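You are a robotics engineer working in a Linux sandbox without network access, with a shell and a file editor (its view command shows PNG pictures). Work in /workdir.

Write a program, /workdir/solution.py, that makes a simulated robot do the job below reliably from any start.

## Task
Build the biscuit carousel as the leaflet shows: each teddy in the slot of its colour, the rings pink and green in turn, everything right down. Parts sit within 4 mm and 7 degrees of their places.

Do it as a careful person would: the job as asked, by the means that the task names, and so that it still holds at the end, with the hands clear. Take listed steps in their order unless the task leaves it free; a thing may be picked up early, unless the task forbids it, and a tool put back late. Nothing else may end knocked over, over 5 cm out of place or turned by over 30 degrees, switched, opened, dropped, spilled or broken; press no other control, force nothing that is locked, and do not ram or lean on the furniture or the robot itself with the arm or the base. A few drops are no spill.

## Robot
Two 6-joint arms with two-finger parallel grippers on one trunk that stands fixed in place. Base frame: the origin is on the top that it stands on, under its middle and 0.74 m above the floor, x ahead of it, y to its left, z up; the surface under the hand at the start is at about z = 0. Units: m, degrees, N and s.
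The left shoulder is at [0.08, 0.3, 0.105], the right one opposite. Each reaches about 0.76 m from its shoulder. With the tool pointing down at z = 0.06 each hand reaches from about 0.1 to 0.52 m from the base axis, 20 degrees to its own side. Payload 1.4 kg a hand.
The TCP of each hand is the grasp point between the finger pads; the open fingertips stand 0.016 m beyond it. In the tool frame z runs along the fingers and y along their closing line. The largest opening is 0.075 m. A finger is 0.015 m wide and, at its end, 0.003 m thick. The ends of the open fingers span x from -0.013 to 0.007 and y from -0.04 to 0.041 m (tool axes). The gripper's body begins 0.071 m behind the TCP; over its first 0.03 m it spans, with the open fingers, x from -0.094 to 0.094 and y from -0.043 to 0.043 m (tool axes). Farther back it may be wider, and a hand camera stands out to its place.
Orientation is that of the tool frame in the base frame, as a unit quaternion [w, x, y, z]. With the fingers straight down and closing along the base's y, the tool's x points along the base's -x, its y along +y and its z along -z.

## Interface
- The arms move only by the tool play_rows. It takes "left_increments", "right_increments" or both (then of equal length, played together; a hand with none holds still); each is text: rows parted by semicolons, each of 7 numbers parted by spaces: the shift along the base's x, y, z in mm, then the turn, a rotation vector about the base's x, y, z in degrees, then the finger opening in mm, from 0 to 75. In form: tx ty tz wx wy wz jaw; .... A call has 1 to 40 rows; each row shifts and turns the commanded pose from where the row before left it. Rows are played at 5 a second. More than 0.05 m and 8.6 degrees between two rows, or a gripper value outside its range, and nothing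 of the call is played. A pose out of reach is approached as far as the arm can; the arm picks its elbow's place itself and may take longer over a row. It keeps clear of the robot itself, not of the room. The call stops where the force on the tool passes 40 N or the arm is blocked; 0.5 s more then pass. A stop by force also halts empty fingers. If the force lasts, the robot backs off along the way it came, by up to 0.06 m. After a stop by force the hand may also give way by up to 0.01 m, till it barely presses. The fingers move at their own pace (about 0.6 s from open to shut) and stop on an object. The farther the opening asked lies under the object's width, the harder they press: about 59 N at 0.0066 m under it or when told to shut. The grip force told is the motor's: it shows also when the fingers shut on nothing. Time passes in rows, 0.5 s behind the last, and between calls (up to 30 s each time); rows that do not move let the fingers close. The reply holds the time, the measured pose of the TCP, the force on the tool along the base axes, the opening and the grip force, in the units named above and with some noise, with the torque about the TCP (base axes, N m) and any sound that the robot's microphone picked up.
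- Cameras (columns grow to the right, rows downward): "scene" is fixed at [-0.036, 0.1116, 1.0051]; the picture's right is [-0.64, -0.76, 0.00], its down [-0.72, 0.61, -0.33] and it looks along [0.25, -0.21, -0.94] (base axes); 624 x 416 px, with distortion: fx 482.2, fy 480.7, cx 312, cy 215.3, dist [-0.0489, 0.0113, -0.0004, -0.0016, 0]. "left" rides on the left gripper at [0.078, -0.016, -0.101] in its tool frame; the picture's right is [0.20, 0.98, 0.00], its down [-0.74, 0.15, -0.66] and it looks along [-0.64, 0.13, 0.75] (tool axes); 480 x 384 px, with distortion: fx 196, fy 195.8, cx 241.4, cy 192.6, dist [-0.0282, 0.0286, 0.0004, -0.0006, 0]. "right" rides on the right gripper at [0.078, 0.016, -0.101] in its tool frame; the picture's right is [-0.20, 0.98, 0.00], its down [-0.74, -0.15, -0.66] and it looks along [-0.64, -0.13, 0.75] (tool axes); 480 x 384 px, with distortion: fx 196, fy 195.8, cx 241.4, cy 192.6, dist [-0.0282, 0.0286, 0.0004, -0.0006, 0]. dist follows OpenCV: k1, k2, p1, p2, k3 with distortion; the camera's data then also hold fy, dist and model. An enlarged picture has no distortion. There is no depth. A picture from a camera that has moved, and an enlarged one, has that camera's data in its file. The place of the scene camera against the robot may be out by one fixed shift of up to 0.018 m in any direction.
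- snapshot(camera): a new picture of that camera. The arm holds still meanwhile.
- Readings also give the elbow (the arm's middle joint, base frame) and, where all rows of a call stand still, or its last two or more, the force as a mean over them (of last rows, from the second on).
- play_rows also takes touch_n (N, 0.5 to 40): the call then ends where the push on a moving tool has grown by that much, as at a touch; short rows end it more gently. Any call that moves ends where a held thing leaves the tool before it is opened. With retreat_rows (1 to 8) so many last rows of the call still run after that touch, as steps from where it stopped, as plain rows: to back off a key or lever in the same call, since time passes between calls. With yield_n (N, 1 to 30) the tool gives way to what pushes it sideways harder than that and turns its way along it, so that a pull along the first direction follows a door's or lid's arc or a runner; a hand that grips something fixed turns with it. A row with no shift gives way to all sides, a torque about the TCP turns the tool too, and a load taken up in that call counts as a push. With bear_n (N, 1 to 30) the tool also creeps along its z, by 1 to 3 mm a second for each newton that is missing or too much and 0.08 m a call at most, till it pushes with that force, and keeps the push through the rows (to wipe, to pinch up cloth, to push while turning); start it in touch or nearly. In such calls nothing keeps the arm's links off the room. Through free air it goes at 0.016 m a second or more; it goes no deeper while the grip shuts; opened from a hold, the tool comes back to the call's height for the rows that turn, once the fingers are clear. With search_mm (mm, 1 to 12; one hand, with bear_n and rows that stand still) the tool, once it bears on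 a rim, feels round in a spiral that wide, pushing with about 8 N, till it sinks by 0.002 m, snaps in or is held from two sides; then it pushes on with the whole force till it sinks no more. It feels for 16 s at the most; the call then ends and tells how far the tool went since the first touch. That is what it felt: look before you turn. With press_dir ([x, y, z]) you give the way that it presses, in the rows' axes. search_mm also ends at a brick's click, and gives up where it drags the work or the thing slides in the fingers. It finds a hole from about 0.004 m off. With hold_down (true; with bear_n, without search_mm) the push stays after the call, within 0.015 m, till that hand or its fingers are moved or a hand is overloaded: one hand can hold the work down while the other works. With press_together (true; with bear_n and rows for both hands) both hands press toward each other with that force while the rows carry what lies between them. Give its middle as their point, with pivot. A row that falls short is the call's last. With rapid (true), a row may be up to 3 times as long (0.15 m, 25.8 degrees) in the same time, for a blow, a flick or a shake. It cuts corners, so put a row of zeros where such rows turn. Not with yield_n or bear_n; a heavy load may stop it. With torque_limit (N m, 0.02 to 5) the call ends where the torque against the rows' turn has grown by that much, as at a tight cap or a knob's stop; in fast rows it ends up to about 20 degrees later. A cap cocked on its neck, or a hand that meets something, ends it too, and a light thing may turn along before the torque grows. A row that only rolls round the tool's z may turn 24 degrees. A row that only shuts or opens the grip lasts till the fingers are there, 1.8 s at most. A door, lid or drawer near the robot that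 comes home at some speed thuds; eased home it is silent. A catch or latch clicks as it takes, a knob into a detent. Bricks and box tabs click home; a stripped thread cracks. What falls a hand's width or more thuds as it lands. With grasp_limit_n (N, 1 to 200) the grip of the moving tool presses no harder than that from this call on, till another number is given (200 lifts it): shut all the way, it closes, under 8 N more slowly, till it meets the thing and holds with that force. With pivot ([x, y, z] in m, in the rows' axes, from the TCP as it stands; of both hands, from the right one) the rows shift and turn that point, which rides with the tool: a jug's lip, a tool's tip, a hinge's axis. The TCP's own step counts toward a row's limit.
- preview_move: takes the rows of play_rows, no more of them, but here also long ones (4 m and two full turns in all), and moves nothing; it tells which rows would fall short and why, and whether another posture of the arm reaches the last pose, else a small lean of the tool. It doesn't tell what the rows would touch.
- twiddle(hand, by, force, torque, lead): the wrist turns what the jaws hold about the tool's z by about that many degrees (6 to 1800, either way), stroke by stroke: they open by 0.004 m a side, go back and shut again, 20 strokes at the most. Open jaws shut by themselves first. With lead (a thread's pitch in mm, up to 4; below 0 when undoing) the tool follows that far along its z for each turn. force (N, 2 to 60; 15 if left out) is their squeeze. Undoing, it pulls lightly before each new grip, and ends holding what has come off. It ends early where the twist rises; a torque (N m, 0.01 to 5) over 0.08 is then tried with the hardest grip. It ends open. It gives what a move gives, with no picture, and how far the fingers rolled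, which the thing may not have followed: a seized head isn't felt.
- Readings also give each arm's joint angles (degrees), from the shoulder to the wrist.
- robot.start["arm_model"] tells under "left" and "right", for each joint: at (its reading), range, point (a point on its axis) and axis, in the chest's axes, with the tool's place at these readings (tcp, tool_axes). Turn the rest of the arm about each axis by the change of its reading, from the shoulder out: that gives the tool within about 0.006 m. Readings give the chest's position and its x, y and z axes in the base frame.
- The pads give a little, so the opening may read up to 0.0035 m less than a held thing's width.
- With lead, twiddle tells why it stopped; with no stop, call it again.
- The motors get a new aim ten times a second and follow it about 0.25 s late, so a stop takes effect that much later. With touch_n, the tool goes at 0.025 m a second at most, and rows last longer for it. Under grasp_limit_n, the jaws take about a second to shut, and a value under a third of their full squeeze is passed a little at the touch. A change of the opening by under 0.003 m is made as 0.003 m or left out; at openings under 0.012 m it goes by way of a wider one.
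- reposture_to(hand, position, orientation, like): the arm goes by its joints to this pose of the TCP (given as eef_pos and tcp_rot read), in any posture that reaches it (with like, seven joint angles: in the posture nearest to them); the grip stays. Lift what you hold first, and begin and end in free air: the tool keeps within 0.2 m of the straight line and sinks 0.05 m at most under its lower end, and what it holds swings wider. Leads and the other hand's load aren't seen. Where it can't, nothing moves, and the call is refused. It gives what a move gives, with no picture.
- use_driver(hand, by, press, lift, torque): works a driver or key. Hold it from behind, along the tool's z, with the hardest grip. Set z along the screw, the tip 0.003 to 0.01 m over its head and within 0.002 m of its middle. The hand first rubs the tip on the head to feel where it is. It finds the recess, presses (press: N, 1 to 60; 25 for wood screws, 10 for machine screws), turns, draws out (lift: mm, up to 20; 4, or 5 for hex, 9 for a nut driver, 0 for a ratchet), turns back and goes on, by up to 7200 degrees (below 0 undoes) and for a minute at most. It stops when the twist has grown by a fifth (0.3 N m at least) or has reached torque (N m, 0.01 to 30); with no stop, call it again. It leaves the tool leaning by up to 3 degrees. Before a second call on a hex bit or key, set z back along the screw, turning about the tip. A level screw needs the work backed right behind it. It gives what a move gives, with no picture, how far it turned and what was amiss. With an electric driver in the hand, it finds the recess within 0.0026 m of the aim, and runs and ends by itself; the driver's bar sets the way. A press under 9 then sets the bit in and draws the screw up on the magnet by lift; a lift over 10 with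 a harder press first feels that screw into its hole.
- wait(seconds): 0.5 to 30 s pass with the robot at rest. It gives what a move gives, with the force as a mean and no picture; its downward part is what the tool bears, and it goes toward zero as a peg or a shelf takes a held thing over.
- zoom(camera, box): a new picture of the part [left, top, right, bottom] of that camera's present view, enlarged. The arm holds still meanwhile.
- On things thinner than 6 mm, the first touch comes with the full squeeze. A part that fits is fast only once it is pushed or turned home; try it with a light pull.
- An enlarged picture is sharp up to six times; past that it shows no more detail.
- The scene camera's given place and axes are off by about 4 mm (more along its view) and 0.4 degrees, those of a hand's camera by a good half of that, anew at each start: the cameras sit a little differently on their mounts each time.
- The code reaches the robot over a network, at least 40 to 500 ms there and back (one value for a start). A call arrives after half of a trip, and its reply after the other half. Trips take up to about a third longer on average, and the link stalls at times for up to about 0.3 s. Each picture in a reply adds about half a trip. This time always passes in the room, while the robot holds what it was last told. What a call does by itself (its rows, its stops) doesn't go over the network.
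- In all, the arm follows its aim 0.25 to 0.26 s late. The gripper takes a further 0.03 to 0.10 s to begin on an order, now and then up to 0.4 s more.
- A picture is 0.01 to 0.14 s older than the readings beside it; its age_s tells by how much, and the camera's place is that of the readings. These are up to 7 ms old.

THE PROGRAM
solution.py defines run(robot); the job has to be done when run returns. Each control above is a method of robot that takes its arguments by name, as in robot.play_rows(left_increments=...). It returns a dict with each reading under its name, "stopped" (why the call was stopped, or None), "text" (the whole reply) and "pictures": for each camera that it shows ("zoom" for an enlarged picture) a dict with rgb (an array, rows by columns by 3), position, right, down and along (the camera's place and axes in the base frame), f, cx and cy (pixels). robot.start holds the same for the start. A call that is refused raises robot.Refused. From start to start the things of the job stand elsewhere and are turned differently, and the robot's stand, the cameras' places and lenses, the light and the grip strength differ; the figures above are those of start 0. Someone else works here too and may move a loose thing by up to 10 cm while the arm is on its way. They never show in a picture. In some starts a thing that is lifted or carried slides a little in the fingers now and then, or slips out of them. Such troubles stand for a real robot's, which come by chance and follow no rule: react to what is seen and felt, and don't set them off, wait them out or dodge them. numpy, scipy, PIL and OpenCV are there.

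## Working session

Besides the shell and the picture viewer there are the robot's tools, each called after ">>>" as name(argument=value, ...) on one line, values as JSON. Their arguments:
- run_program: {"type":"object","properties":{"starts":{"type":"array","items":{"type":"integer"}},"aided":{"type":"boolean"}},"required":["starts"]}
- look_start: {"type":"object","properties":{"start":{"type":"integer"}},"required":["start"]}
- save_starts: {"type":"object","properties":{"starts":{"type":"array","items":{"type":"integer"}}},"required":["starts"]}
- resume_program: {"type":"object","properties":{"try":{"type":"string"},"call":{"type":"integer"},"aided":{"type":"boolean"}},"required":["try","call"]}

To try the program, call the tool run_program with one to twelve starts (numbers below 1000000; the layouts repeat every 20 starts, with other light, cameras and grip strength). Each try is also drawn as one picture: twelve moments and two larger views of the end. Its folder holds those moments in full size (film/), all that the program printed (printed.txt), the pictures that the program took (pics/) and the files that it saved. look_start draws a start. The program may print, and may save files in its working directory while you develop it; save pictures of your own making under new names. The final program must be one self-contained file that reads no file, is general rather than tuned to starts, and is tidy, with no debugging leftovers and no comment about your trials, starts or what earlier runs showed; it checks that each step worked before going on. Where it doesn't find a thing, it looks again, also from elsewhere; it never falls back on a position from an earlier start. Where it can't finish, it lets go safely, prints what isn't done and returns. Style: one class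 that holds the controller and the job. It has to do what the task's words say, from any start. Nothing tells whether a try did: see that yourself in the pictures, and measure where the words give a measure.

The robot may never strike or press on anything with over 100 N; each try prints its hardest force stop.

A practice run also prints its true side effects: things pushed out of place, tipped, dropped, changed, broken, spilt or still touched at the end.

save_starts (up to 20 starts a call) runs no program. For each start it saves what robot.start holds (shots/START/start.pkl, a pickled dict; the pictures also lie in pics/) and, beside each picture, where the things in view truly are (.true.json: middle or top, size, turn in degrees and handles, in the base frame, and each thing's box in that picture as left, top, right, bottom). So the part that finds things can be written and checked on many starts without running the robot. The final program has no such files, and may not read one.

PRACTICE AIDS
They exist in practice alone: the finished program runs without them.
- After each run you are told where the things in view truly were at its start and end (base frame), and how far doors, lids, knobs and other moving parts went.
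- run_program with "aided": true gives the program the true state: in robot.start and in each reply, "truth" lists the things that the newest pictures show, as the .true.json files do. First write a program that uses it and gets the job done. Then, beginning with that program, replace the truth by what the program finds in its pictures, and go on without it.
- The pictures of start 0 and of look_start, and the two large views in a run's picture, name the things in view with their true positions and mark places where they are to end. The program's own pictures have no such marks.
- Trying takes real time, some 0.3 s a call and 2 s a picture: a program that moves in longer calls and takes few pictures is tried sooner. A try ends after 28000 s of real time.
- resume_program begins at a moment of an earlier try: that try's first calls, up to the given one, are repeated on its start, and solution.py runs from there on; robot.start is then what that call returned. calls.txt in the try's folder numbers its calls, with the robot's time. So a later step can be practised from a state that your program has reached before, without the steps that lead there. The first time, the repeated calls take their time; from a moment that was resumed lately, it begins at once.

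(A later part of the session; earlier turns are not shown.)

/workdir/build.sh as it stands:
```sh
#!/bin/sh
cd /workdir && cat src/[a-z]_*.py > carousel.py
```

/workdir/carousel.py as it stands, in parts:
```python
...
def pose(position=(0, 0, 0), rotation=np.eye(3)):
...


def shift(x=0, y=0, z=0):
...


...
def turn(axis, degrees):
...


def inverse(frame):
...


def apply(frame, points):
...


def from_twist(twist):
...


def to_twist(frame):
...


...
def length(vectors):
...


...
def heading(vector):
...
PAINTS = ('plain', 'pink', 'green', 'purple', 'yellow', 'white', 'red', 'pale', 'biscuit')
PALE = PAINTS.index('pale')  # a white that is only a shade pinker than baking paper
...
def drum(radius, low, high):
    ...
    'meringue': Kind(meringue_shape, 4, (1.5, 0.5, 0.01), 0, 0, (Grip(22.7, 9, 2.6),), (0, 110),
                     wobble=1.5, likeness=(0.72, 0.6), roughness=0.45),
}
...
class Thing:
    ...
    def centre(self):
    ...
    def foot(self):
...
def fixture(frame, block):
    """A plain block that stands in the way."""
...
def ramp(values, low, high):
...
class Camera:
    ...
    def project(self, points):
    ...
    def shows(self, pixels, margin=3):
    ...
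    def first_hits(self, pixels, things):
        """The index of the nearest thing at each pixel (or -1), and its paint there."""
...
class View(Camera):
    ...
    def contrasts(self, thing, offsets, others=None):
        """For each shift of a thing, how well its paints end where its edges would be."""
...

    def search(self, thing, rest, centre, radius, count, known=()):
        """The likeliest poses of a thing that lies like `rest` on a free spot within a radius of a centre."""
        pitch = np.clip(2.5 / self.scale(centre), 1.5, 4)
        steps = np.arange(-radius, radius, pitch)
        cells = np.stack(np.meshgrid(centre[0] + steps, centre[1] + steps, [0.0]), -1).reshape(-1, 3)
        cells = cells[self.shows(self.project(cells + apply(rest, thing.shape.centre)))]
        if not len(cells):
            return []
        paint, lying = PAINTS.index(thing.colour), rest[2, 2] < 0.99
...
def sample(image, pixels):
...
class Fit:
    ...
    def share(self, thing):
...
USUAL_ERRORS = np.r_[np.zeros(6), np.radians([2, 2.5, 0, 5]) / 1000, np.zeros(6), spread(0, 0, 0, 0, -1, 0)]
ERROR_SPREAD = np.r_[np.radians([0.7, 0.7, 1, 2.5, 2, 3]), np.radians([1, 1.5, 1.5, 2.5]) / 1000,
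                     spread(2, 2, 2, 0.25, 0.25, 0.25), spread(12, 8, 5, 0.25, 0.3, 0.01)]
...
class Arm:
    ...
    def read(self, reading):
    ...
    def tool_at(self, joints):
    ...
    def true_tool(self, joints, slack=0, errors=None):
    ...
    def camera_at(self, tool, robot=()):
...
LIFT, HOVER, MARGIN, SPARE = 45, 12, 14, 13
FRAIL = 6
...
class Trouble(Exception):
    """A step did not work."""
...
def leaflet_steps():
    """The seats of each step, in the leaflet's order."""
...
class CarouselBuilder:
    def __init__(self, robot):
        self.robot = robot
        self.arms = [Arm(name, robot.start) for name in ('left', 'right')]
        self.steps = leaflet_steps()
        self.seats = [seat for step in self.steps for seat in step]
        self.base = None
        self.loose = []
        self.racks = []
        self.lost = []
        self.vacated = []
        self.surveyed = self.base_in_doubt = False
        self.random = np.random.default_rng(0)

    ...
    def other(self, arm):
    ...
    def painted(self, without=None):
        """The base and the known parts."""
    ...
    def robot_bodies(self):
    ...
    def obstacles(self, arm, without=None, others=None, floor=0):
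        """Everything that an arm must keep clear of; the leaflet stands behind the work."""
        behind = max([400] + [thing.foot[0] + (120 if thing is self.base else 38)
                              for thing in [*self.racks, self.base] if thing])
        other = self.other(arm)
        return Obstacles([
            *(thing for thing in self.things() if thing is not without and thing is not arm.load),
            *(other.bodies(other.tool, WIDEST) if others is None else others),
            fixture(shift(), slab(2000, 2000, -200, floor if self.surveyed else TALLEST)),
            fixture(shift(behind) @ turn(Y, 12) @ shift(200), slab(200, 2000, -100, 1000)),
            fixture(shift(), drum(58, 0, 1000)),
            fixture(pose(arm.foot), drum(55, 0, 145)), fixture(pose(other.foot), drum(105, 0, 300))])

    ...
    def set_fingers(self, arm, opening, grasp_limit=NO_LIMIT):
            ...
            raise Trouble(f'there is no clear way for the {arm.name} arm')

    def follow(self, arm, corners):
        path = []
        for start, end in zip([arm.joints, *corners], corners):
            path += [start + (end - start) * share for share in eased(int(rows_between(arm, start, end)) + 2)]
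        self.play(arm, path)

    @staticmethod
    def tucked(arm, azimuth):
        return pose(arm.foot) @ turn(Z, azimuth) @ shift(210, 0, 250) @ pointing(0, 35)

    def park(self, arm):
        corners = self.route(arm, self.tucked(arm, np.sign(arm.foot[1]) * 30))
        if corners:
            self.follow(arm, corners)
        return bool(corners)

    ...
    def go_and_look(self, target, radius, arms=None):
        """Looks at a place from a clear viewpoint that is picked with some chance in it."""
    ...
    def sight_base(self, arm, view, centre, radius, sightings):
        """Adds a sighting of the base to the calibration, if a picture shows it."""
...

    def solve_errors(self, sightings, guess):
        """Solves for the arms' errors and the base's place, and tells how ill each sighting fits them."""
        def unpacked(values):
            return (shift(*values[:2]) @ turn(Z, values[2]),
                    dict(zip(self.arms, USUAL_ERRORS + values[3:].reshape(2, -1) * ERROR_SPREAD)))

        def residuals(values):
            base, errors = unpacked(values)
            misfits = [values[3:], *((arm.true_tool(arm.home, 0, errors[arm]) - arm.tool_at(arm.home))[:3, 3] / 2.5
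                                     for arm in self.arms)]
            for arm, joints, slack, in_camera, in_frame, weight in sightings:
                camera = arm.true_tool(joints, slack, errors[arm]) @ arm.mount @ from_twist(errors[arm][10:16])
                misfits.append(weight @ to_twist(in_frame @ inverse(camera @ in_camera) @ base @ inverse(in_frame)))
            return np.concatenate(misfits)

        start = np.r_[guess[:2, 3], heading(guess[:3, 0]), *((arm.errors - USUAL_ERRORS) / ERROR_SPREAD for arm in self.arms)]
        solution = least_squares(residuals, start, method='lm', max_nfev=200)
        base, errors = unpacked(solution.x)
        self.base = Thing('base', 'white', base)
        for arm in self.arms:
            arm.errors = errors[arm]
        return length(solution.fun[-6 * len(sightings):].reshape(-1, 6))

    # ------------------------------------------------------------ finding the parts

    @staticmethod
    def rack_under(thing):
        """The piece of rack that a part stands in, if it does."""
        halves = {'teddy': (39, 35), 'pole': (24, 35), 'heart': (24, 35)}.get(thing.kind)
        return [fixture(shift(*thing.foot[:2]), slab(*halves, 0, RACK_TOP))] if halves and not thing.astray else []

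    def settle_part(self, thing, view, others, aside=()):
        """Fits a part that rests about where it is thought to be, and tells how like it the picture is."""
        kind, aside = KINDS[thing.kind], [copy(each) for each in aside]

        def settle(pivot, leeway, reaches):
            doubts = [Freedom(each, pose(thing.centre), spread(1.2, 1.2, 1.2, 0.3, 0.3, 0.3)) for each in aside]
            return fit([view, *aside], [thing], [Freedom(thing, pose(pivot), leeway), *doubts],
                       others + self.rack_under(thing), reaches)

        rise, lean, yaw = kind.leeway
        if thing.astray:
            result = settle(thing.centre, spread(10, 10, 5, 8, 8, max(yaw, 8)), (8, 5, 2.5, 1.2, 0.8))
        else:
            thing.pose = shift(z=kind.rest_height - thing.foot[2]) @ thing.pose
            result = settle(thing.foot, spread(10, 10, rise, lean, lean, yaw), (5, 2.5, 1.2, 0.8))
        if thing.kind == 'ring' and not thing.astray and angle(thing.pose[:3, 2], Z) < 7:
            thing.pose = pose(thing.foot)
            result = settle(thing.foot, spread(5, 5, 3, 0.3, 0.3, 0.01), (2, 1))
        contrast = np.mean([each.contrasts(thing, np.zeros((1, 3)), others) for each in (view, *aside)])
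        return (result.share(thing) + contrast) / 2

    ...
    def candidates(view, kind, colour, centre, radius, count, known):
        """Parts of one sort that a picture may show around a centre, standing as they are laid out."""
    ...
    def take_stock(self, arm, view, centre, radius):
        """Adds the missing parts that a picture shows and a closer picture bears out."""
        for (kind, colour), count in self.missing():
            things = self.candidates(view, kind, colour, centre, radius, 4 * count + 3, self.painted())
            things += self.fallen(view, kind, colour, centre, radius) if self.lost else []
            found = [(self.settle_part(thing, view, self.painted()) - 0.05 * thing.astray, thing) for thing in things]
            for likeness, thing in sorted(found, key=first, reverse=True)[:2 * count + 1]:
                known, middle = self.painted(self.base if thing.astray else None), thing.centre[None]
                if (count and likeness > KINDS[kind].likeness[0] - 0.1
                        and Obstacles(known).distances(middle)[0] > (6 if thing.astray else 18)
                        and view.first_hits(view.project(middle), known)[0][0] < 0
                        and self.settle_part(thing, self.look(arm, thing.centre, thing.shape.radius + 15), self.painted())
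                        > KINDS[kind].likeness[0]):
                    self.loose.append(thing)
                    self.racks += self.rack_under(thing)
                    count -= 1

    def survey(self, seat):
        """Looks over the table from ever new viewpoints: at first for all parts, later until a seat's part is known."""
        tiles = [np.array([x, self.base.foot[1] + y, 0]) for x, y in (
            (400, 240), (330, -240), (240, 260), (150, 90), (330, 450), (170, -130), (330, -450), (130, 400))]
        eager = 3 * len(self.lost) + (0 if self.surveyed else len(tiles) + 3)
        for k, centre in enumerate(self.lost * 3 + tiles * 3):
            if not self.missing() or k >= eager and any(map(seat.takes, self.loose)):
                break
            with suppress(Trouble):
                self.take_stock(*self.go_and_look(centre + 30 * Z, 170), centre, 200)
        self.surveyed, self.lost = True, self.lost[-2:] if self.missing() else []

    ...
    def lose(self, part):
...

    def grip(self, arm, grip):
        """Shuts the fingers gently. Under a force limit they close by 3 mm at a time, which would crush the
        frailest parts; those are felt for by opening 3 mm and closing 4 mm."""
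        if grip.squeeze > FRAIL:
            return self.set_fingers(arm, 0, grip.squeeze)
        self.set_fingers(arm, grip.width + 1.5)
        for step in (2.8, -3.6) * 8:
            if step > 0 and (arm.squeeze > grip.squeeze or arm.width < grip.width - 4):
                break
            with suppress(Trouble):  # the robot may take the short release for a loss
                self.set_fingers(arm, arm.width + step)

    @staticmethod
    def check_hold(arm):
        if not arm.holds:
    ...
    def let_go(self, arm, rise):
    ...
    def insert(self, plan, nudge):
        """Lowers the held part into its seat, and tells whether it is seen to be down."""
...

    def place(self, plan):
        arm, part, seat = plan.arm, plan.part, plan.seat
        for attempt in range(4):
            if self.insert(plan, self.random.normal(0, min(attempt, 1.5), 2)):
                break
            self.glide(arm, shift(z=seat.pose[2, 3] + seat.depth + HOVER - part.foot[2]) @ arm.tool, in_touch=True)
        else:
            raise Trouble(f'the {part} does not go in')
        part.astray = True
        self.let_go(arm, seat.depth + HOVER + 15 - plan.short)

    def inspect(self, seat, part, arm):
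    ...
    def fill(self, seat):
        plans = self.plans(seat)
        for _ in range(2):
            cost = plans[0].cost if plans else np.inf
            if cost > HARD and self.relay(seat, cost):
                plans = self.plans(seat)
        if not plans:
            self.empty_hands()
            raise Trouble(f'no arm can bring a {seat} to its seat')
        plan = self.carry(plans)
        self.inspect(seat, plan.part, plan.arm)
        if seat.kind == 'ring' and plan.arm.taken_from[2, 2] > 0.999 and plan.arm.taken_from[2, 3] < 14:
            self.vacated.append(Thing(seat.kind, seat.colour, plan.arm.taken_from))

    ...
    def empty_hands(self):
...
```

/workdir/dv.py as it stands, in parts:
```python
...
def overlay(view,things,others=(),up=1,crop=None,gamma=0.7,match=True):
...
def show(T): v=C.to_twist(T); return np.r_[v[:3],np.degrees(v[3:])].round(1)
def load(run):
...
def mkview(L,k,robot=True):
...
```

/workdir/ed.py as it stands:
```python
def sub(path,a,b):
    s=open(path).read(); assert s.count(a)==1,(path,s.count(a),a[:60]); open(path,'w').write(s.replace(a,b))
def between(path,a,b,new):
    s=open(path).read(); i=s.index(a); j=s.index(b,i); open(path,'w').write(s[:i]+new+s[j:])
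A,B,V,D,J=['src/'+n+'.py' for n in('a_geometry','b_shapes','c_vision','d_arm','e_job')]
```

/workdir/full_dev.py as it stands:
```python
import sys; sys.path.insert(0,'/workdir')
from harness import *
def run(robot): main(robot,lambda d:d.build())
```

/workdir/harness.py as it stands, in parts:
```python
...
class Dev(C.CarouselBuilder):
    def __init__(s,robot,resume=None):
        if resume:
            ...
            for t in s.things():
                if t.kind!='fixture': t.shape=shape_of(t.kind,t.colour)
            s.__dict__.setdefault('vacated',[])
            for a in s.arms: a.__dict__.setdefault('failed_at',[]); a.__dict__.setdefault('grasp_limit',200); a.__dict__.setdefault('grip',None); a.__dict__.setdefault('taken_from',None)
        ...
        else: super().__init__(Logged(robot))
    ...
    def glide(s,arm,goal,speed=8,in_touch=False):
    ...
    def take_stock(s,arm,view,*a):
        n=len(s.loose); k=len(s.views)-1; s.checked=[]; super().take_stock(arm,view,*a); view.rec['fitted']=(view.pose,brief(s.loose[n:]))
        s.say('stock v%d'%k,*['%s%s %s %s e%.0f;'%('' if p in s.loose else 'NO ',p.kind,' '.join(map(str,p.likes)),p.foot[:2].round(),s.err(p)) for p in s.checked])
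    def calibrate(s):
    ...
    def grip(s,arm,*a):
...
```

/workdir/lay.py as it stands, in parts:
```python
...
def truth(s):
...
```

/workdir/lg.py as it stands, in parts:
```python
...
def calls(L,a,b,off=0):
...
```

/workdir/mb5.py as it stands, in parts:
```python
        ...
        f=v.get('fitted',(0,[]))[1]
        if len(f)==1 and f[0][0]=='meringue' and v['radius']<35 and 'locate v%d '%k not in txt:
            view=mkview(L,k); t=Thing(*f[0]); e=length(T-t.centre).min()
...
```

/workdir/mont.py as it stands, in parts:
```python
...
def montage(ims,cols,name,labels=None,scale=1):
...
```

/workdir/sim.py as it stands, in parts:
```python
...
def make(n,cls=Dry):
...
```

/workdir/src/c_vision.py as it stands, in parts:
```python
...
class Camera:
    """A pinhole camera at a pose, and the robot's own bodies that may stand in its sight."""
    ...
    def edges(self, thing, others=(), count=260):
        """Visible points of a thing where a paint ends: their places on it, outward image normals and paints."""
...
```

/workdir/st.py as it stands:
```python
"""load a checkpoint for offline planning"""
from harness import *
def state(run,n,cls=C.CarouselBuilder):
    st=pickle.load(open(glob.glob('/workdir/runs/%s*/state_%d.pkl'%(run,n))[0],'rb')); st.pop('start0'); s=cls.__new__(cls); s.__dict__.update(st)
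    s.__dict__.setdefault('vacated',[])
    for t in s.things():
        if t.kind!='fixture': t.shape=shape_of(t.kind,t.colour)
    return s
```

```bash
cd /workdir && export OMP_NUM_THREADS=1 OPENBLAS_NUM_THREADS=1 && cp full_dev.py solution.py && : > runs/041_start6/dev.txt
cp -r src src_035 && python3 - <<'E'
from ed import *
between(J,'    def grip(self, arm, grip):','    @staticmethod\n    def check_hold','''    def grip(self, arm, grip):
        """Shuts the fingers gently. They move by 3 mm at the least, which would crush the frailest parts, so those
        are felt for in rounds that gain 1 mm each. A round's last step asks for less than the fingers will make of
        it, or they would press on after the touch."""
        if grip.squeeze > FRAIL:
            return self.set_fingers(arm, 0, grip.squeeze)
        self.set_fingers(arm, grip.width + 1.9)
        for step in (6, -4, -2.3) * 8:
            if step > 0 and (arm.squeeze > grip.squeeze or arm.width < grip.width - 4):
                break
            with suppress(Trouble):  # the robot may take the short release for a loss
                self.set_fingers(arm, arm.width + step)

''')
sub(V,'''    def search(self, thing, rest''','''    def support(self, thing, others):
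        """How well the picture bears a thing out: by its edges' contrast, and a pale one by its evenness as well."""
        contrast = self.contrasts(thing, np.zeros((1, 3)), others)[0]
        if thing.colour != 'pale' or contrast <= 0:
            return contrast
        pixels = self.project(0.25 * thing.centre + 0.75 * apply(thing.pose, thing.shape.triangles[::3].mean(1)))
        pixels = pixels[self.shows(pixels) & (self.first_hits(pixels, [thing, *others, *self.robot])[0] == 0)]
        return min(3 * contrast, 1 - ramp(sample(self.layers[PALE], pixels[None]).std(), 0.15, 0.4)) if len(pixels) else 0

    def search(self, thing, rest''')
sub(J,'''        contrast = np.mean([each.contrasts(thing, np.zeros((1, 3)), others) for each in (view, *aside)])
        return (result.share(thing) + contrast) / 2''','''        return (result.share(thing) + np.mean([each.support(thing, others) for each in (view, *aside)])) / 2''')
sub(B,'likeness=(0.72, 0.6)','likeness=(0.68, 0.5)')
sub(J,'''        for attempt in range(4):
            if self.insert(plan, self.random.normal(0, min(attempt, 1.5), 2)):
                break
            self.glide(arm, shift(z=seat.pose[2, 3] + seat.depth + HOVER - part.foot[2]) @ arm.tool, in_touch=True)
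        else:
            raise Trouble(f'the {part} does not go in')
        part.astray = True
        self.let_go(arm, seat.depth + HOVER + 15 - plan.short)
''','''        hovering = seat.pose[2, 3] + seat.depth + HOVER
        try:
            for attempt in range(4):
                if self.insert(plan, self.random.normal(0, min(attempt, 1.5), 2)):
                    break
                self.glide(arm, shift(z=hovering - part.foot[2]) @ arm.tool, in_touch=True)
            else:
                raise Trouble(f'the {part} does not go in')
        except Trouble:
            if arm.holds:
                raise
        part.astray = True
        self.let_go(arm, hovering + 15 - part.foot[2])
''')
sub(J,'''    def place(self, plan):
''','''    def place(self, plan):
        """Puts the held part in and lets go. One that slips out on the way down may have gone in all the same."""
''')
sub(J,'''            self.empty_hands()
            raise Trouble(f'no arm can bring''','''            self.empty_hands()
            for part in list(filter(seat.takes, self.loose)):
                self.lose(part)
            raise Trouble(f'no arm can bring''')
sub(J,'''            fixture(shift(), drum(58, 0, 1000)),
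            fixture(pose(arm.foot), drum(55, 0, 145)), fixture(pose(other.foot), drum(105, 0, 300))])''','''            *self.stand, fixture(pose(other.foot), drum(105, 0, 300))])''')
sub(J,'''        self.steps = leaflet_steps()
''','''        self.stand = [fixture(shift(), drum(58, 0, 1000)), *(fixture(pose(arm.foot), drum(55, 0, 145)) for arm in self.arms)]
        self.steps = leaflet_steps()
''')
sub(J,'''                known, middle = self.painted(self.base if thing.astray else None), thing.centre[None]''','''                known, middle = self.painted(self.base if thing.astray else None) + self.stand, thing.centre[None]''')
sub(J,'''            (400, 240), (330, -240), (240, 260), (150, 90), (330, 450), (170, -130), (330, -450), (130, 400))]''','''            (400, 240), (330, -240), (240, 260), (150, 90), (230, -250), (330, 450), (170, -130), (330, -450), (130, 400))]''')
between(J,'    def solve_errors(self','    # ------------------------------------------------------------ finding the parts','''    def solve_errors(self, sightings, guess):
        """Solves for the arms' errors and the base's place, and tells how ill each sighting fits them. If they fit
        much better with the base moved before one of them, it is taken to have been."""
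        def unpacked(values):
            return ([shift(x, y) @ turn(Z, yaw) for x, y, yaw in (values[:3], values[:3] + values[3:6])],
                    dict(zip(self.arms, USUAL_ERRORS + values[6:].reshape(2, -1) * ERROR_SPREAD)))

        def residuals(values, moved_at):
            bases, errors = unpacked(values)
            misfits = [values[3:6] / 50, values[6:],
                       *((arm.true_tool(arm.home, 0, errors[arm]) - arm.tool_at(arm.home))[:3, 3] / 2.5 for arm in self.arms)]
            for k, (arm, joints, slack, in_camera, in_frame, weight) in enumerate(sightings):
                camera = arm.true_tool(joints, slack, errors[arm]) @ arm.mount @ from_twist(errors[arm][10:16])
                off = in_frame @ inverse(camera @ in_camera) @ bases[k < moved_at] @ inverse(in_frame)
                misfits.append(weight @ to_twist(off))
            return np.concatenate(misfits)

        def misfit_left(moved_at):
            slopes, later = solution.jac.copy(), 6 * (len(sightings) - moved_at)
            slopes[:-later, 3:6] += slopes[:-later, :3]
            return length(solution.fun - slopes @ np.linalg.lstsq(slopes, solution.fun, rcond=None)[0])

        start = np.r_[guess[:2, 3], heading(guess[:3, 0]), np.zeros(3),
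                      *((arm.errors - USUAL_ERRORS) / ERROR_SPREAD for arm in self.arms)]
        solution = least_squares(residuals, start, method='lm', max_nfev=200, args=(0,))
        moved_at = min(range(len(sightings)), key=misfit_left)
        if misfit_left(moved_at) ** 2 < misfit_left(0) ** 2 - 30:
            solution = least_squares(residuals, start, method='lm', max_nfev=200, args=(moved_at,))
        (base, _), errors = unpacked(solution.x)
        self.base = Thing('base', 'white', base)
        for arm in self.arms:
            arm.errors = errors[arm]
        return length(solution.fun[-6 * len(sightings):].reshape(-1, 6))

''')
E
sed -i "s/s.__dict__.setdefault('vacated',\[\])/s.__dict__.setdefault('vacated',[]); s.__dict__.setdefault('stand',[fixture(shift(), drum(58, 0, 1000)), *(fixture(pose(a.foot), drum(55, 0, 145)) for a in s.arms)])/" harness.py st.py
./build.sh && cat > rc.py <<'E'
"""replay the calibration's sightings offline"""
import sys,pickle
from dv import *
from carousel import *
import carousel as C
for run in sys.argv[1:]:
    L=pickle.load(open('runs/%s/log.pkl'%run,'rb')); n=int(open('runs/%s/dev.txt'%run).read().split('] CAL')[0].split('[')[-1].split()[0])
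    class R: start=L['start']
    b=CarouselBuilder(R); S=[]; ls=C.least_squares; calls=[]
    def spy(f,x,**k): r=ls(f,x,**k); calls.append((k['args'][0],round(2*r.cost))); return r
    C.least_squares=spy
    for k,v in enumerate(L['views']):
        if v['n']>n: break
        arm=b.arms[v['arm']=='right']; arm.joints,arm.slack=v['joints'],v['slack']; view=mkview(L,k)
        def no(*a): raise Trouble
        b.look=no
        try: b.sight_base(arm,view,v['centre']*(1,1,0),300 if v['radius']>200 else 130,S)
        except Trouble: pass
    C.least_squares=ls
    T=[t['centre'] for t in L['views'][k-1]['truth'] if 'base' in t['name']]
    print(run,len(S),calls[-14:],show(b.base.pose),T,*[np.degrees(a.errors[:6]).round(1) for a in b.arms])
E
(timeout 500 python3 rc.py 035_start1 035_start14 > o1.txt 2>&1 &) ; timeout 500 python3 rc.py 035_start3 035_start4 2>&1 | head -c 2000; sleep 5; head -c 2000 o1.txt
```

```text
035_start3 18 [(0, 13), (0, 14), (0, 44), (0, 45), (0, 50), (0, 52), (0, 53), (0, 56), (0, 58), (0, 58), (0, 61), (0, 63), (0, 64), (0, 65)] [ 301.7 -104.2    0.     0.     0.     6.4] [[0.301, -0.105, 0.065]] [-0.5  0.3 -0.1 -1.4 -1.3 -4.1] [ 0.6  0.1 -0.3 -1.4  1.5 -2.1]
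035_start4 18 [(0, 14), (0, 17), (0, 20), (0, 24), (0, 25), (0, 32), (0, 33), (0, 35), (0, 38), (0, 40), (0, 42), (0, 43), (0, 43), (0, 46)] [364.1 -53.8   0.    0.    0.    0.5] [[0.364, -0.054, 0.065]] [-0.4 -0.1  0.1  0.7 -0.6 -0.8] [ 0.5 -0.1 -0.1 -1.   1.8 -1.5]
```

```bash
cd /workdir && export OMP_NUM_THREADS=1 OPENBLAS_NUM_THREADS=1 && sleep 20; head -c 1500 o1.txt; cat > mb7.py <<'E'
"""replay meringue stock-taking and locating on logged views"""
import glob,pickle,sys,re
from dv import *
from carousel import *
import lay
for run in sys.argv[1:]:
    L=pickle.load(open('runs/'+run+'/log.pkl','rb')); n=int(run.split('start')[1]); txt=open('runs/'+run+'/dev.txt').read()
    class R: start=L['start']
    b=CarouselBuilder(R)
    T=np.array([np.array(t['centre'])*1000 for v in L['views'] for t in v['truth'] or [] if 'meringue' in t['name']]).reshape(-1,3)
    c,yaw,_=sorted(lay.truth(n)['meringue'],key=lambda a:a[0][1])[-1]; F=shift(*c[:2],17)@turn(Z,yaw+90)
    T=np.r_[T,[apply(F,(0,-50*k,0)) for k in range(4)]]
    wide=[];close=[];loc=[]
    for k,v in enumerate(L['views']):
        f=v.get('fitted',(0,[]))[1]; others=[Thing(*x) for x in v['things']]
        if 'stock v%d '%k in txt.replace('\n',' \n') and len(wide)<40 and v['n']<130:
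            view=mkview(L,k); known=[o for o in others if o.kind!='meringue']
            for t in b.candidates(view,'meringue','pale',v['centre'],200,19,known):
                like=b.settle_part(t,view,known); wide.append((length(T-t.centre).min()<8,like))
        elif len(f)==1 and f[0][0]=='meringue':
            view=mkview(L,k); t=Thing(*f[0]); others=[o for o in others if length(o.centre-t.centre)>15]
            like=b.settle_part(t,view,others); e=length(T-t.centre).min()
            (loc if 'locate v%d '%k in txt else close).append((e<8,like))
    for name,A in (('wide',wide),('close',close),('loc',loc)):
        print(run,name,'T',np.sort([l for t,l in A if t])[:9],'F',np.sort([l for t,l in A if not t])[::-1][:4])
E
(timeout 550 python3 mb7.py 035_start0 035_start4 035_start7 > o2.txt 2>&1 &) ; timeout 550 python3 mb7.py 035_start12 035_start13 035_start11 2>&1 | head -c 2500; sleep 10; head -c 2500 o2.txt
```

```text
035_start1 24 [(0, 6206), (11, 64), (0, 6732), (11, 66), (0, 6961), (11, 71), (0, 7180), (11, 76), (0, 7575), (11, 77), (0, 7678), (11, 82), (0, 7845), (11, 86)] [ 420.  -106.8    0.     0.     0.    -1.5] [[0.42, -0.106, 0.065]] [-0.2 -0.3 -0.9  0.2 -0.2  2.1] [ 0.   0.3  0.5  4.  -0.4 -1.6]
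035_start14 18 [(0, 11), (0, 13), (0, 15), (0, 18), (0, 27), (0, 34), (0, 35), (0, 42), (0, 44), (0, 45), (0, 50), (0, 51), (0, 52), (0, 53)] [350.4 -50.1   0.    0.    0.    4.5] [[0.35, -0.05, 0.065]] [ 0.4 -0.2 -0.6 -0.2  2.2 -0.6] [ 0.6 -0.3 -0.1  0.9  2.6  1.7]
035_start12 wide T [] F [0.8  0.78 0.77 0.75]
035_start12 close T [0.91 0.94 0.96 0.96 0.97 0.98 0.99 1.   1.  ] F [0.83 0.79 0.78 0.7 ]
035_start12 loc T [0.76 0.79 0.81 0.86 0.89 0.93 0.95 0.95 0.95] F []
035_start13 wide T [0.96] F [0.79 0.78 0.77 0.77]
035_start13 close T [0.93 0.94 0.95 0.97 0.97 0.97 0.98 0.98 1.  ] F [0.86 0.84 0.82 0.82]
035_start13 loc T [0.97 0.98 0.99] F [0.34 0.2  0.11 0.06]
035_start11 wide T [0.78 0.83 0.92 1.  ] F [0.77 0.73 0.73 0.69]
035_start11 close T [0.88 0.9  0.94 0.97 0.98 0.98 0.99 0.99] F []
035_start11 loc T [0.87 0.92 0.92 0.93 0.94 0.95 0.95 0.96 0.97] F []
035_start0 wide T [0.97] F [0.8  0.73 0.73 0.73]
035_start0 close T [0.9  0.94 0.99 1.   1.  ] F [0.82 0.8  0.47]
035_start0 loc T [0.88 0.9  0.91 0.91 0.96 1.  ] F []
035_start4 wide T [0.84 0.92 0.97 1.  ] F [0.85 0.83 0.74 0.74]
035_start4 close T [0.87 0.91 0.91 0.93 0.95 0.97 0.99 0.99 0.99] F [0.45 0.41]
035_start4 loc T [0.96 0.96 0.97 0.98 0.98 0.98 0.98 0.98 0.99] F []
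035_start7 wide T [0.88 1.  ] F [0.78 0.76 0.75 0.75]
035_start7 close T [0.99 0.99 1.   1.  ] F [0.79 0.75 0.4 ]
035_start7 loc T [0.84 0.85 0.85 0.9  0.95 0.96 0.98 0.98 0.99] F []
```

```bash
cd /workdir && export OMP_NUM_THREADS=1 OPENBLAS_NUM_THREADS=1 && cat > mb8.py <<'E'
import glob,pickle,sys,re
from dv import *
from carousel import *
import lay
ims=[];labs=[];W=[];wl=[]
for run in sys.argv[1:]:
    L=pickle.load(open('runs/'+run+'/log.pkl','rb')); n=int(run.split('start')[1]); txt=open('runs/'+run+'/dev.txt').read()
    class R: start=L['start']
    b=CarouselBuilder(R)
    c,yaw,_=sorted(lay.truth(n)['meringue'],key=lambda a:a[0][1])[-1]; F=shift(*c[:2],17)@turn(Z,yaw+90); T=np.array([apply(F,(0,-50*k,0)) for k in range(-1,4)])
    T=np.r_[T,np.array([np.array(t['centre'])*1000 for v in L['views'] for t in v['truth'] or [] if 'meringue' in t['name']]).reshape(-1,3)]; w=0
    for k,v in enumerate(L['views']):
        f=v.get('fitted',(0,[]))[1]; others=[Thing(*x) for x in v['things']]
        if 'stock v%d '%k in txt.replace('\n',' \n'):
            if w<2 and length(v['centre'][:2]-T[2,:2])<140:
                w+=1; view=mkview(L,k); W.append(overlay(view,[Thing('meringue','pale',pose(p-13*Z)) for p in T[1:5]],match=False)[::-1,::-1]); wl.append('%s v%d %s'%(run[4:],k,v['arm']))
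        elif len(f)==1 and f[0][0]=='meringue' and 'locate v%d '%k not in txt:
            view=mkview(L,k); t=Thing(*f[0]); others=[o for o in others if length(o.centre-t.centre)>15]
            like=b.settle_part(t,view,others)
            if length(T-t.centre).min()>8 and like>0.7 and len(ims)<12: ims.append(cv2.resize(overlay(view,[t],others),(240,192))); labs.append('%.2f s%.2f %d,%d'%(like,view.support(t,others),*t.foot[:2]))
montage(ims,6,'m',labs); montage(W,3,'w',wl)
E
timeout 500 python3 mb8.py 035_start12 035_start13 035_start0 2>&1 | head -c 1500
```

```text
(no output)
```

View /workdir/v/m.png

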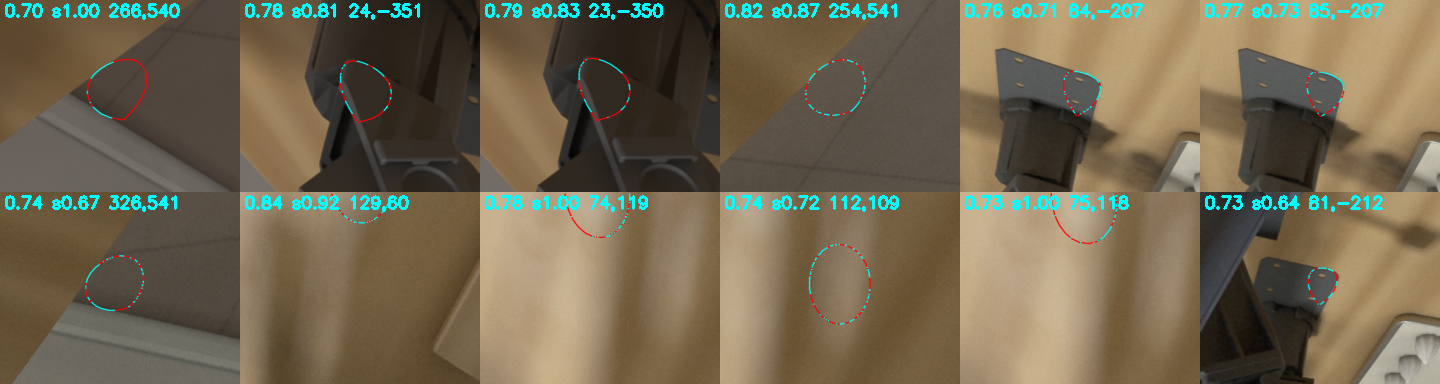

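View /workdir/v/w.png

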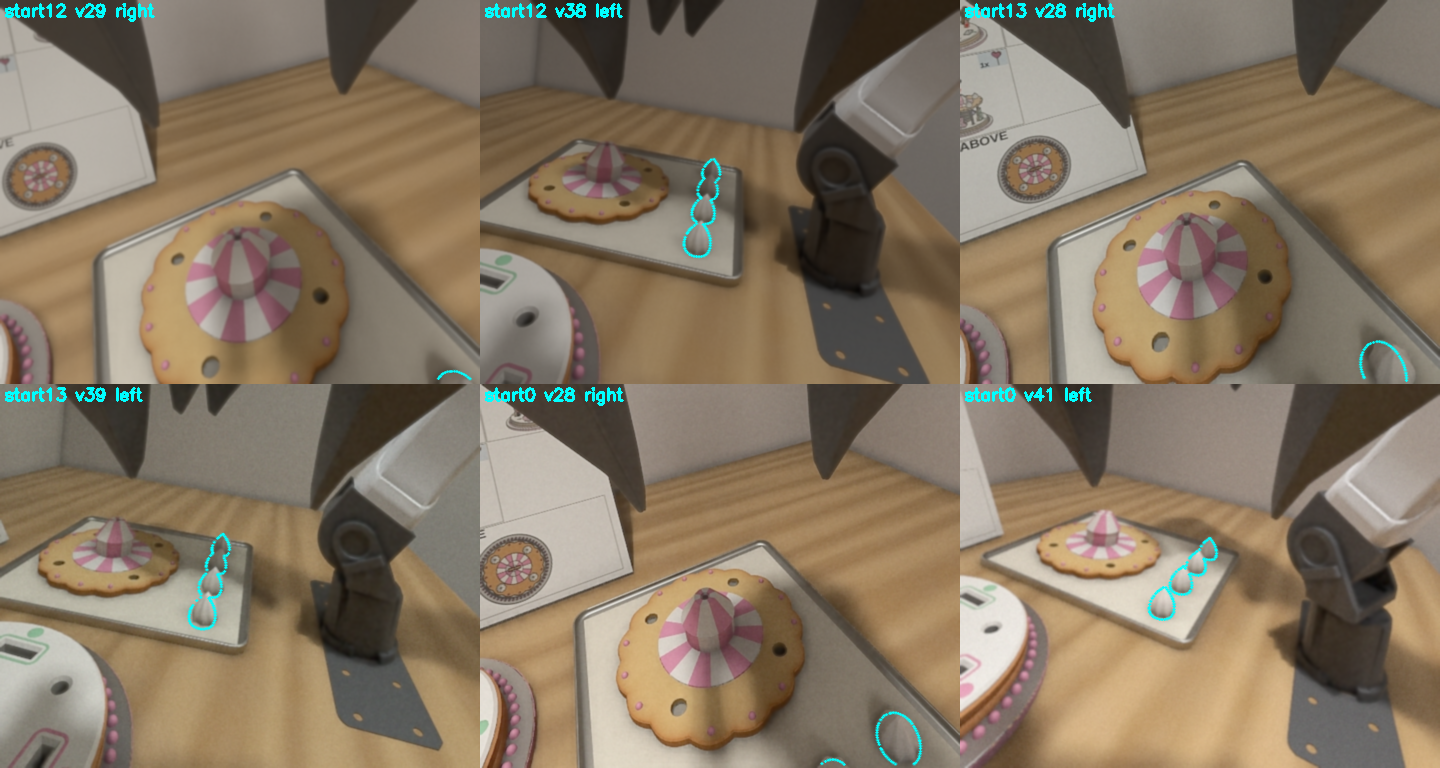

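```bash
cd /workdir && export OMP_NUM_THREADS=1 OPENBLAS_NUM_THREADS=1 && python3 - <<'E'
from ed import *
between(V,'    def support(self','    def search(self','''    def support(self, thing, others):
        """How well the picture bears a thing out: by the contrast at its edges. A pale thing has little of that, so
        it must also be even in colour, and stand on baking paper or, if it has fallen, outshine the ground."""
        contrast = self.contrasts(thing, np.zeros((1, 3)), others)[0]
        if thing.colour != 'pale' or contrast <= 0:
            return contrast
        spokes = apply(thing.pose, thing.shape.triangles[::3].mean(1)) - thing.centre
        pixels = self.project(thing.centre + np.r_[0.75 * spokes, 1.6 * spokes])
        owners = np.where(self.shows(pixels), self.first_hits(pixels, [thing, *others, *self.robot])[0], 1)
        inner, outer = pixels[None, :len(spokes)][:, owners[:len(spokes)] == 0], pixels[None, owners < 0]
        if not inner.size or not outer.size:
            return contrast
        ground = (ramp(sample(self.colours, inner).mean() / sample(self.colours, outer).mean(), 0.6, 0.85) if thing.astray
                  else ramp(sample(self.layers[PAINTS.index('white')], outer).mean(), 0.6, 0.95))
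        return min(3 * contrast, 1 - ramp(sample(self.layers[PALE], inner).std(), 0.15, 0.4), ground)

''')
sub(B,'likeness=(0.68, 0.5)','likeness=(0.8, 0.5)')
E
./build.sh; sed -i "s/if 'stock v%d '%k in txt.replace('\\\\n',' \\\\n') and len(wide)<40 and v\['n'\]<130:/if 'stock v%d '%k in txt.replace('\\\\n',' \\\\n') and len(wide)<80 and v['n']<130 and length(v['centre'][:2]-T[-2,:2])<200:/" mb7.py
(timeout 550 python3 mb7.py 035_start0 035_start4 035_start7 035_start15 > o2.txt 2>&1 &) ; timeout 550 python3 mb7.py 035_start12 035_start13 035_start11 034_start2 2>&1 | head -c 2500; sleep 10; head -c 2500 o2.txt; cat sim.py | head -70
```

```text
035_start12 wide T [0.47 0.89 0.96 0.97] F [0.76 0.58 0.55 0.54]
035_start12 close T [0.49 0.94 0.96 0.96 0.97 0.98 0.99 1.   1.  ] F [0.43 0.41 0.41 0.41]
035_start12 loc T [0.76 0.79 0.81 0.86 0.89 0.93 0.95 0.95 0.95] F []
035_start13 wide T [0.38 0.78 0.92 0.95 0.96 1.  ] F [0.73 0.72 0.59 0.54]
035_start13 close T [0.93 0.94 0.95 0.97 0.97 0.97 0.98 0.98 1.  ] F [0.66 0.59 0.51 0.49]
035_start13 loc T [0.66 0.87 0.9 ] F [0.3  0.2  0.1  0.06]
035_start11 wide T [0.78 0.83 0.92 1.  ] F [0.53 0.52 0.48 0.48]
035_start11 close T [0.88 0.9  0.94 0.97 0.98 0.98 0.99 0.99] F []
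035_start11 loc T [0.62 0.87 0.87 0.92 0.92 0.93 0.94 0.95 0.97] F []
034_start2 wide T [0.58 0.75 0.89 0.89 0.89 0.91 0.95 1.  ] F [0.8  0.56 0.54 0.49]
034_start2 close T [0.75 0.99 0.99 1.  ] F []
034_start2 loc T [0.58 0.79 0.83 0.84 0.86 0.88 0.96 0.96 0.97] F []
035_start0 wide T [0.52 0.9  0.9  0.97 0.97 1.  ] F [0.84 0.83 0.72 0.67]
035_start0 close T [0.94 0.99 1.   1.  ] F [0.57 0.47 0.46]
035_start0 loc T [0.63 0.9  0.91 0.91 0.96 1.  ] F []
035_start4 wide T [0.54 0.84 0.92 0.93 0.97 0.97 0.98 1.  ] F [0.61 0.57 0.56 0.55]
035_start4 close T [0.87 0.91 0.91 0.93 0.95 0.97 0.99 0.99 0.99] F [0.45 0.41]
035_start4 loc T [0.66 0.66 0.66 0.67 0.71 0.88 0.89 0.89 0.89] F []
035_start7 wide T [0.44 0.45 0.88 0.88 0.91 0.97 1.   1.   1.  ] F [0.68 0.57 0.55 0.54]
035_start7 close T [0.99 0.99 1.   1.  ] F [0.49 0.48 0.4 ]
035_start7 loc T [0.65 0.84 0.85 0.85 0.9  0.95 0.96 0.98 0.99] F []
035_start15 wide T [0.67 0.69 0.9  0.9  0.96] F [0.69 0.54 0.52 0.43]
035_start15 close T [0.73 0.99 1.   1.  ] F [0.57 0.41 0.34]
035_start15 loc T [0.48 0.53 0.63 0.71 0.75 0.8  0.84 0.84 0.88] F []
"""kinematic dry run of planning and routes, no vision"""
import sys,pickle,time,traceback
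from dv import *
from carousel import *
import lay
class Dry(CarouselBuilder):
    rows=0
    def play(s,arm,path,in_touch=False):
        s.rows+=len(path)+3
        for q in path: assert room_to_turn(q)>-1,('limit',np.degrees(q))
        arm.read(arm.tool_at(path[-1]))
    def set_fingers(s,arm,o,l=200): arm.opening=o; arm.width=o or s.p.grip.width; arm.squeeze=10; s.rows+=6
    def look(s,*a): s.rows+=3
    def locate(s,*a): pass
    def sight(s,seat,part,arm): s.rows+=6; return s.base.pose,1
    def pick(s,p): s.p=p; super().pick(p)
    def take_post(s,w,p): s.post=super().take_post(w,p); return s.post
    def put_back(s,arm): s.relays+='R'; super().put_back(arm)
    relays=''
    def park(s,arm): s.parks+=1; return super().park(arm)
def make(n,cls=Dry):
    start=pickle.load(open(f'shots/{n}/start.pkl','rb')); d=cls(type('R',(),dict(start=start))); t=lay.truth(n); rng=np.random.default_rng(n)
    c,yaw,_=t['carousel base'][0]; d.base=Thing('base','white',shift(*c[:2])@turn(Z,yaw+90)); P=[]
    srt=lambda k:sorted(t[k],key=lambda a:a[0][1])
    for (c,yaw,_),col in zip(srt('carousel teddy'),rng.permutation(SLOT_COLOURS)): P.append(Thing('teddy',str(col),shift(*c[:2],10)@turn(Z,yaw)))
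    for c,yaw,_ in srt('striped sugar pole'): P.append(Thing('pole','red',shift(*c[:2],8)))
    c=srt('striped sugar pole')[0][0]; P.append(Thing('heart','pink',shift(c[0],c[1]-52,10)@turn(Z,90)))
    c,yaw,_=srt('meringue')[-1]; F=shift(*c[:2],4)@turn(Z,yaw+90)
    P+=[Thing('meringue','pale',F@shift(y=-50*k)) for k in range(4)]+[Thing('roof','pink',F@shift(125,-75))]
    R=[c for c,_,_ in t['ring biscuit']]
    while len(R)<5:
        c=np.array([rng.uniform(130,300),d.base.foot[1]+rng.uniform(150,400),8])
        if min(length(c-r) for r in R)>70 and length(c[:2]-(60,300))>130: R.append(c)
    for c,col in zip(R,rng.permutation(['pink']*3+['green']*2)): P.append(Thing('ring',str(col),shift(*c[:2],c[2]-8)))
    d.loose=P; d.racks=[r for p in P for r in d.rack_under(p)]; d.parks=0; d.rise(); d.surveyed=True
    return d
def azt(T): z=T[:3,2]; return '%d/%d'%(heading(-T[:3,0]+z*(1,1,0)),angle(z,-Z))
if __name__=='__main__':
  for n in eval(sys.argv[1]):
    d=make(n); out=[]; t0=time.time()
    for step in d.steps:
        for seat in d.ordered(step):
            try:
                d.fill(seat); p=d.p; out.append('%s%s:%.0f(%d%s)%s'%(seat.kind[0],p.arm.name[0].upper(),p.cost,angle(p.grasp[:3,2],-Z),'+%d'%p.short if p.short else '','!' if d.post is None else ''))
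            except (Trouble,AssertionError) as e:
                out.append('[%s %s]'%(seat,e))
                for a in d.arms: a.load=None; a.read(a.tool_at(a.joints_for(d.tucked(a,0))))
                if not seat.part:
                    part=[p for p in d.loose if (p.kind,p.colour)==(seat.kind,seat.colour)][0]; d.loose.remove(part); seat.part=part; part.pose=d.base.pose@seat.pose
    print(n,*out,d.relays,'| sim %.0fs cpu %.0fs parks %d'%(d.rows/5,time.time()-t0,d.parks),flush=True)
```

```bash
cd /workdir && export OMP_NUM_THREADS=1 OPENBLAS_NUM_THREADS=1 && python3 - <<'E'
from ed import *
sub(V,"outer).mean(), 0.6, 0.95))","outer).mean(), 0.35, 0.95))")
sub(V,"outer).mean(), 0.6, 0.85) if","outer).mean(), 0.4, 0.85) if")
E
./build.sh; cat > tile.py <<'E'
from sim import *
import sys
class T(Dry):
    def look(s,arm,centre,radius):
        cam=arm.camera_at(arm.tool,s.robot_bodies()); c=cam.project(centre+radius*np.r_[np.eye(3),-np.eye(3)]@cam.pose[:3,:3].T)
        half=cam.size/2*np.clip((np.ptp(c,axis=0)/cam.size).max(),1/6,0.6); mid=np.clip((c.min(0)+c.max(0))/2,half,cam.size-half)
        k=cam.size[0]/2/half[0]; return Camera(cam.pose,cam.focal*k,(cam.middle-(mid-half))*k,cam.size,cam.robot)
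for n in eval(sys.argv[1]):
    d=make(n,T); P=d.loose; d.loose=[]; d.racks=[]; d.surveyed=False; M=[p for p in P if p.kind=='meringue']; out=[]
    for x,y in eval(sys.argv[2]):
        c=np.array([x,d.base.foot[1]+y,30]); arm,v=d.go_and_look(c,170)
        out.append('%s %s'%(arm.name[0],''.join('%d'%min(9,10*len(v.edges(m,[*P,*v.robot],40)[0])/max(len(Camera(v.pose,v.focal,v.middle+2000,v.size+4000).edges(m,(),40)[0]),1)) for m in M)))
    print(n,'%.0f'%d.base.foot[1],'x%.0f'%M[0].foot[0],out,flush=True)
E
(timeout 500 python3 tile.py "range(10)" "[(330,-240),(230,-250),(230,-250),(200,-250),(200,-250)]" > o2.txt 2>&1 &); timeout 500 python3 tile.py "range(10,20)" "[(330,-240),(230,-250),(230,-250),(200,-250),(200,-250)]" 2>&1 | head -c 2000; sleep 5; head -c 2000 o2.txt
```

```text
10 -56 x243 ['r 0048', 'l 9999', 'l 9999', 'l 9999', 'l 9999']
11 -104 x278 ['r 2999', 'l 9999', 'l 9999', 'l 9999', 'l 9999']
12 -112 x191 ['r 0002', 'l 8999', 'l 8999', 'l 9999', 'l 9999']
13 -108 x206 ['r 0007', 'l 9999', 'l 9999', 'l 9999', 'l 9999']
14 -50 x266 ['r 4799', 'l 9999', 'l 9999', 'l 9999', 'l 9999']
15 -67 x254 ['r 0369', 'l 4999', 'l 4999', 'l 9999', 'l 9999']
16 -10 x228 ['r 0003', 'l 6999', 'l 6999', 'l 9999', 'l 9999']
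17 -251 x278 ['r 2999', 'r 9999', 'r 9999', 'r 9999', 'r 9999']
18 -58 x278 ['r 7999', 'l 9999', 'l 9999', 'l 9999', 'l 9999']
19 -257 x278 ['r 2999', 'r 9999', 'r 9999', 'r 9999', 'r 9999']
0 -109 x220 ['r 0029', 'l 9999', 'l 9999', 'l 9999', 'l 9999']
1 -104 x268 ['r 0699', 'l 6999', 'l 6999', 'l 9999', 'l 9999']
2 -260 x243 ['r 0999', 'r 9999', 'r 9999', 'r 8999', 'r 8999']
3 -105 x220 ['r 0029', 'l 9999', 'l 9999', 'l 9999', 'l 9999']
4 -54 x267 ['r 4899', 'l 9999', 'l 9999', 'l 9999', 'l 9999']
5 8 x275 ['r 9996', 'l 9999', 'l 9999', 'l 9999', 'l 9999']
6 -52 x267 ['r 4799', 'l 9999', 'l 9999', 'l 9999', 'l 9999']
7 -137 x230 ['r 0059', 'l 9999', 'l 9999', 'l 9999', 'l 9999']
8 44 x223 ['r 0000', 'l 3999', 'l 4999', 'l 4999', 'l 4999']
9 -158 x217 ['r 0039', 'r 9999', 'r 9999', 'l 9999', 'l 9999']
```

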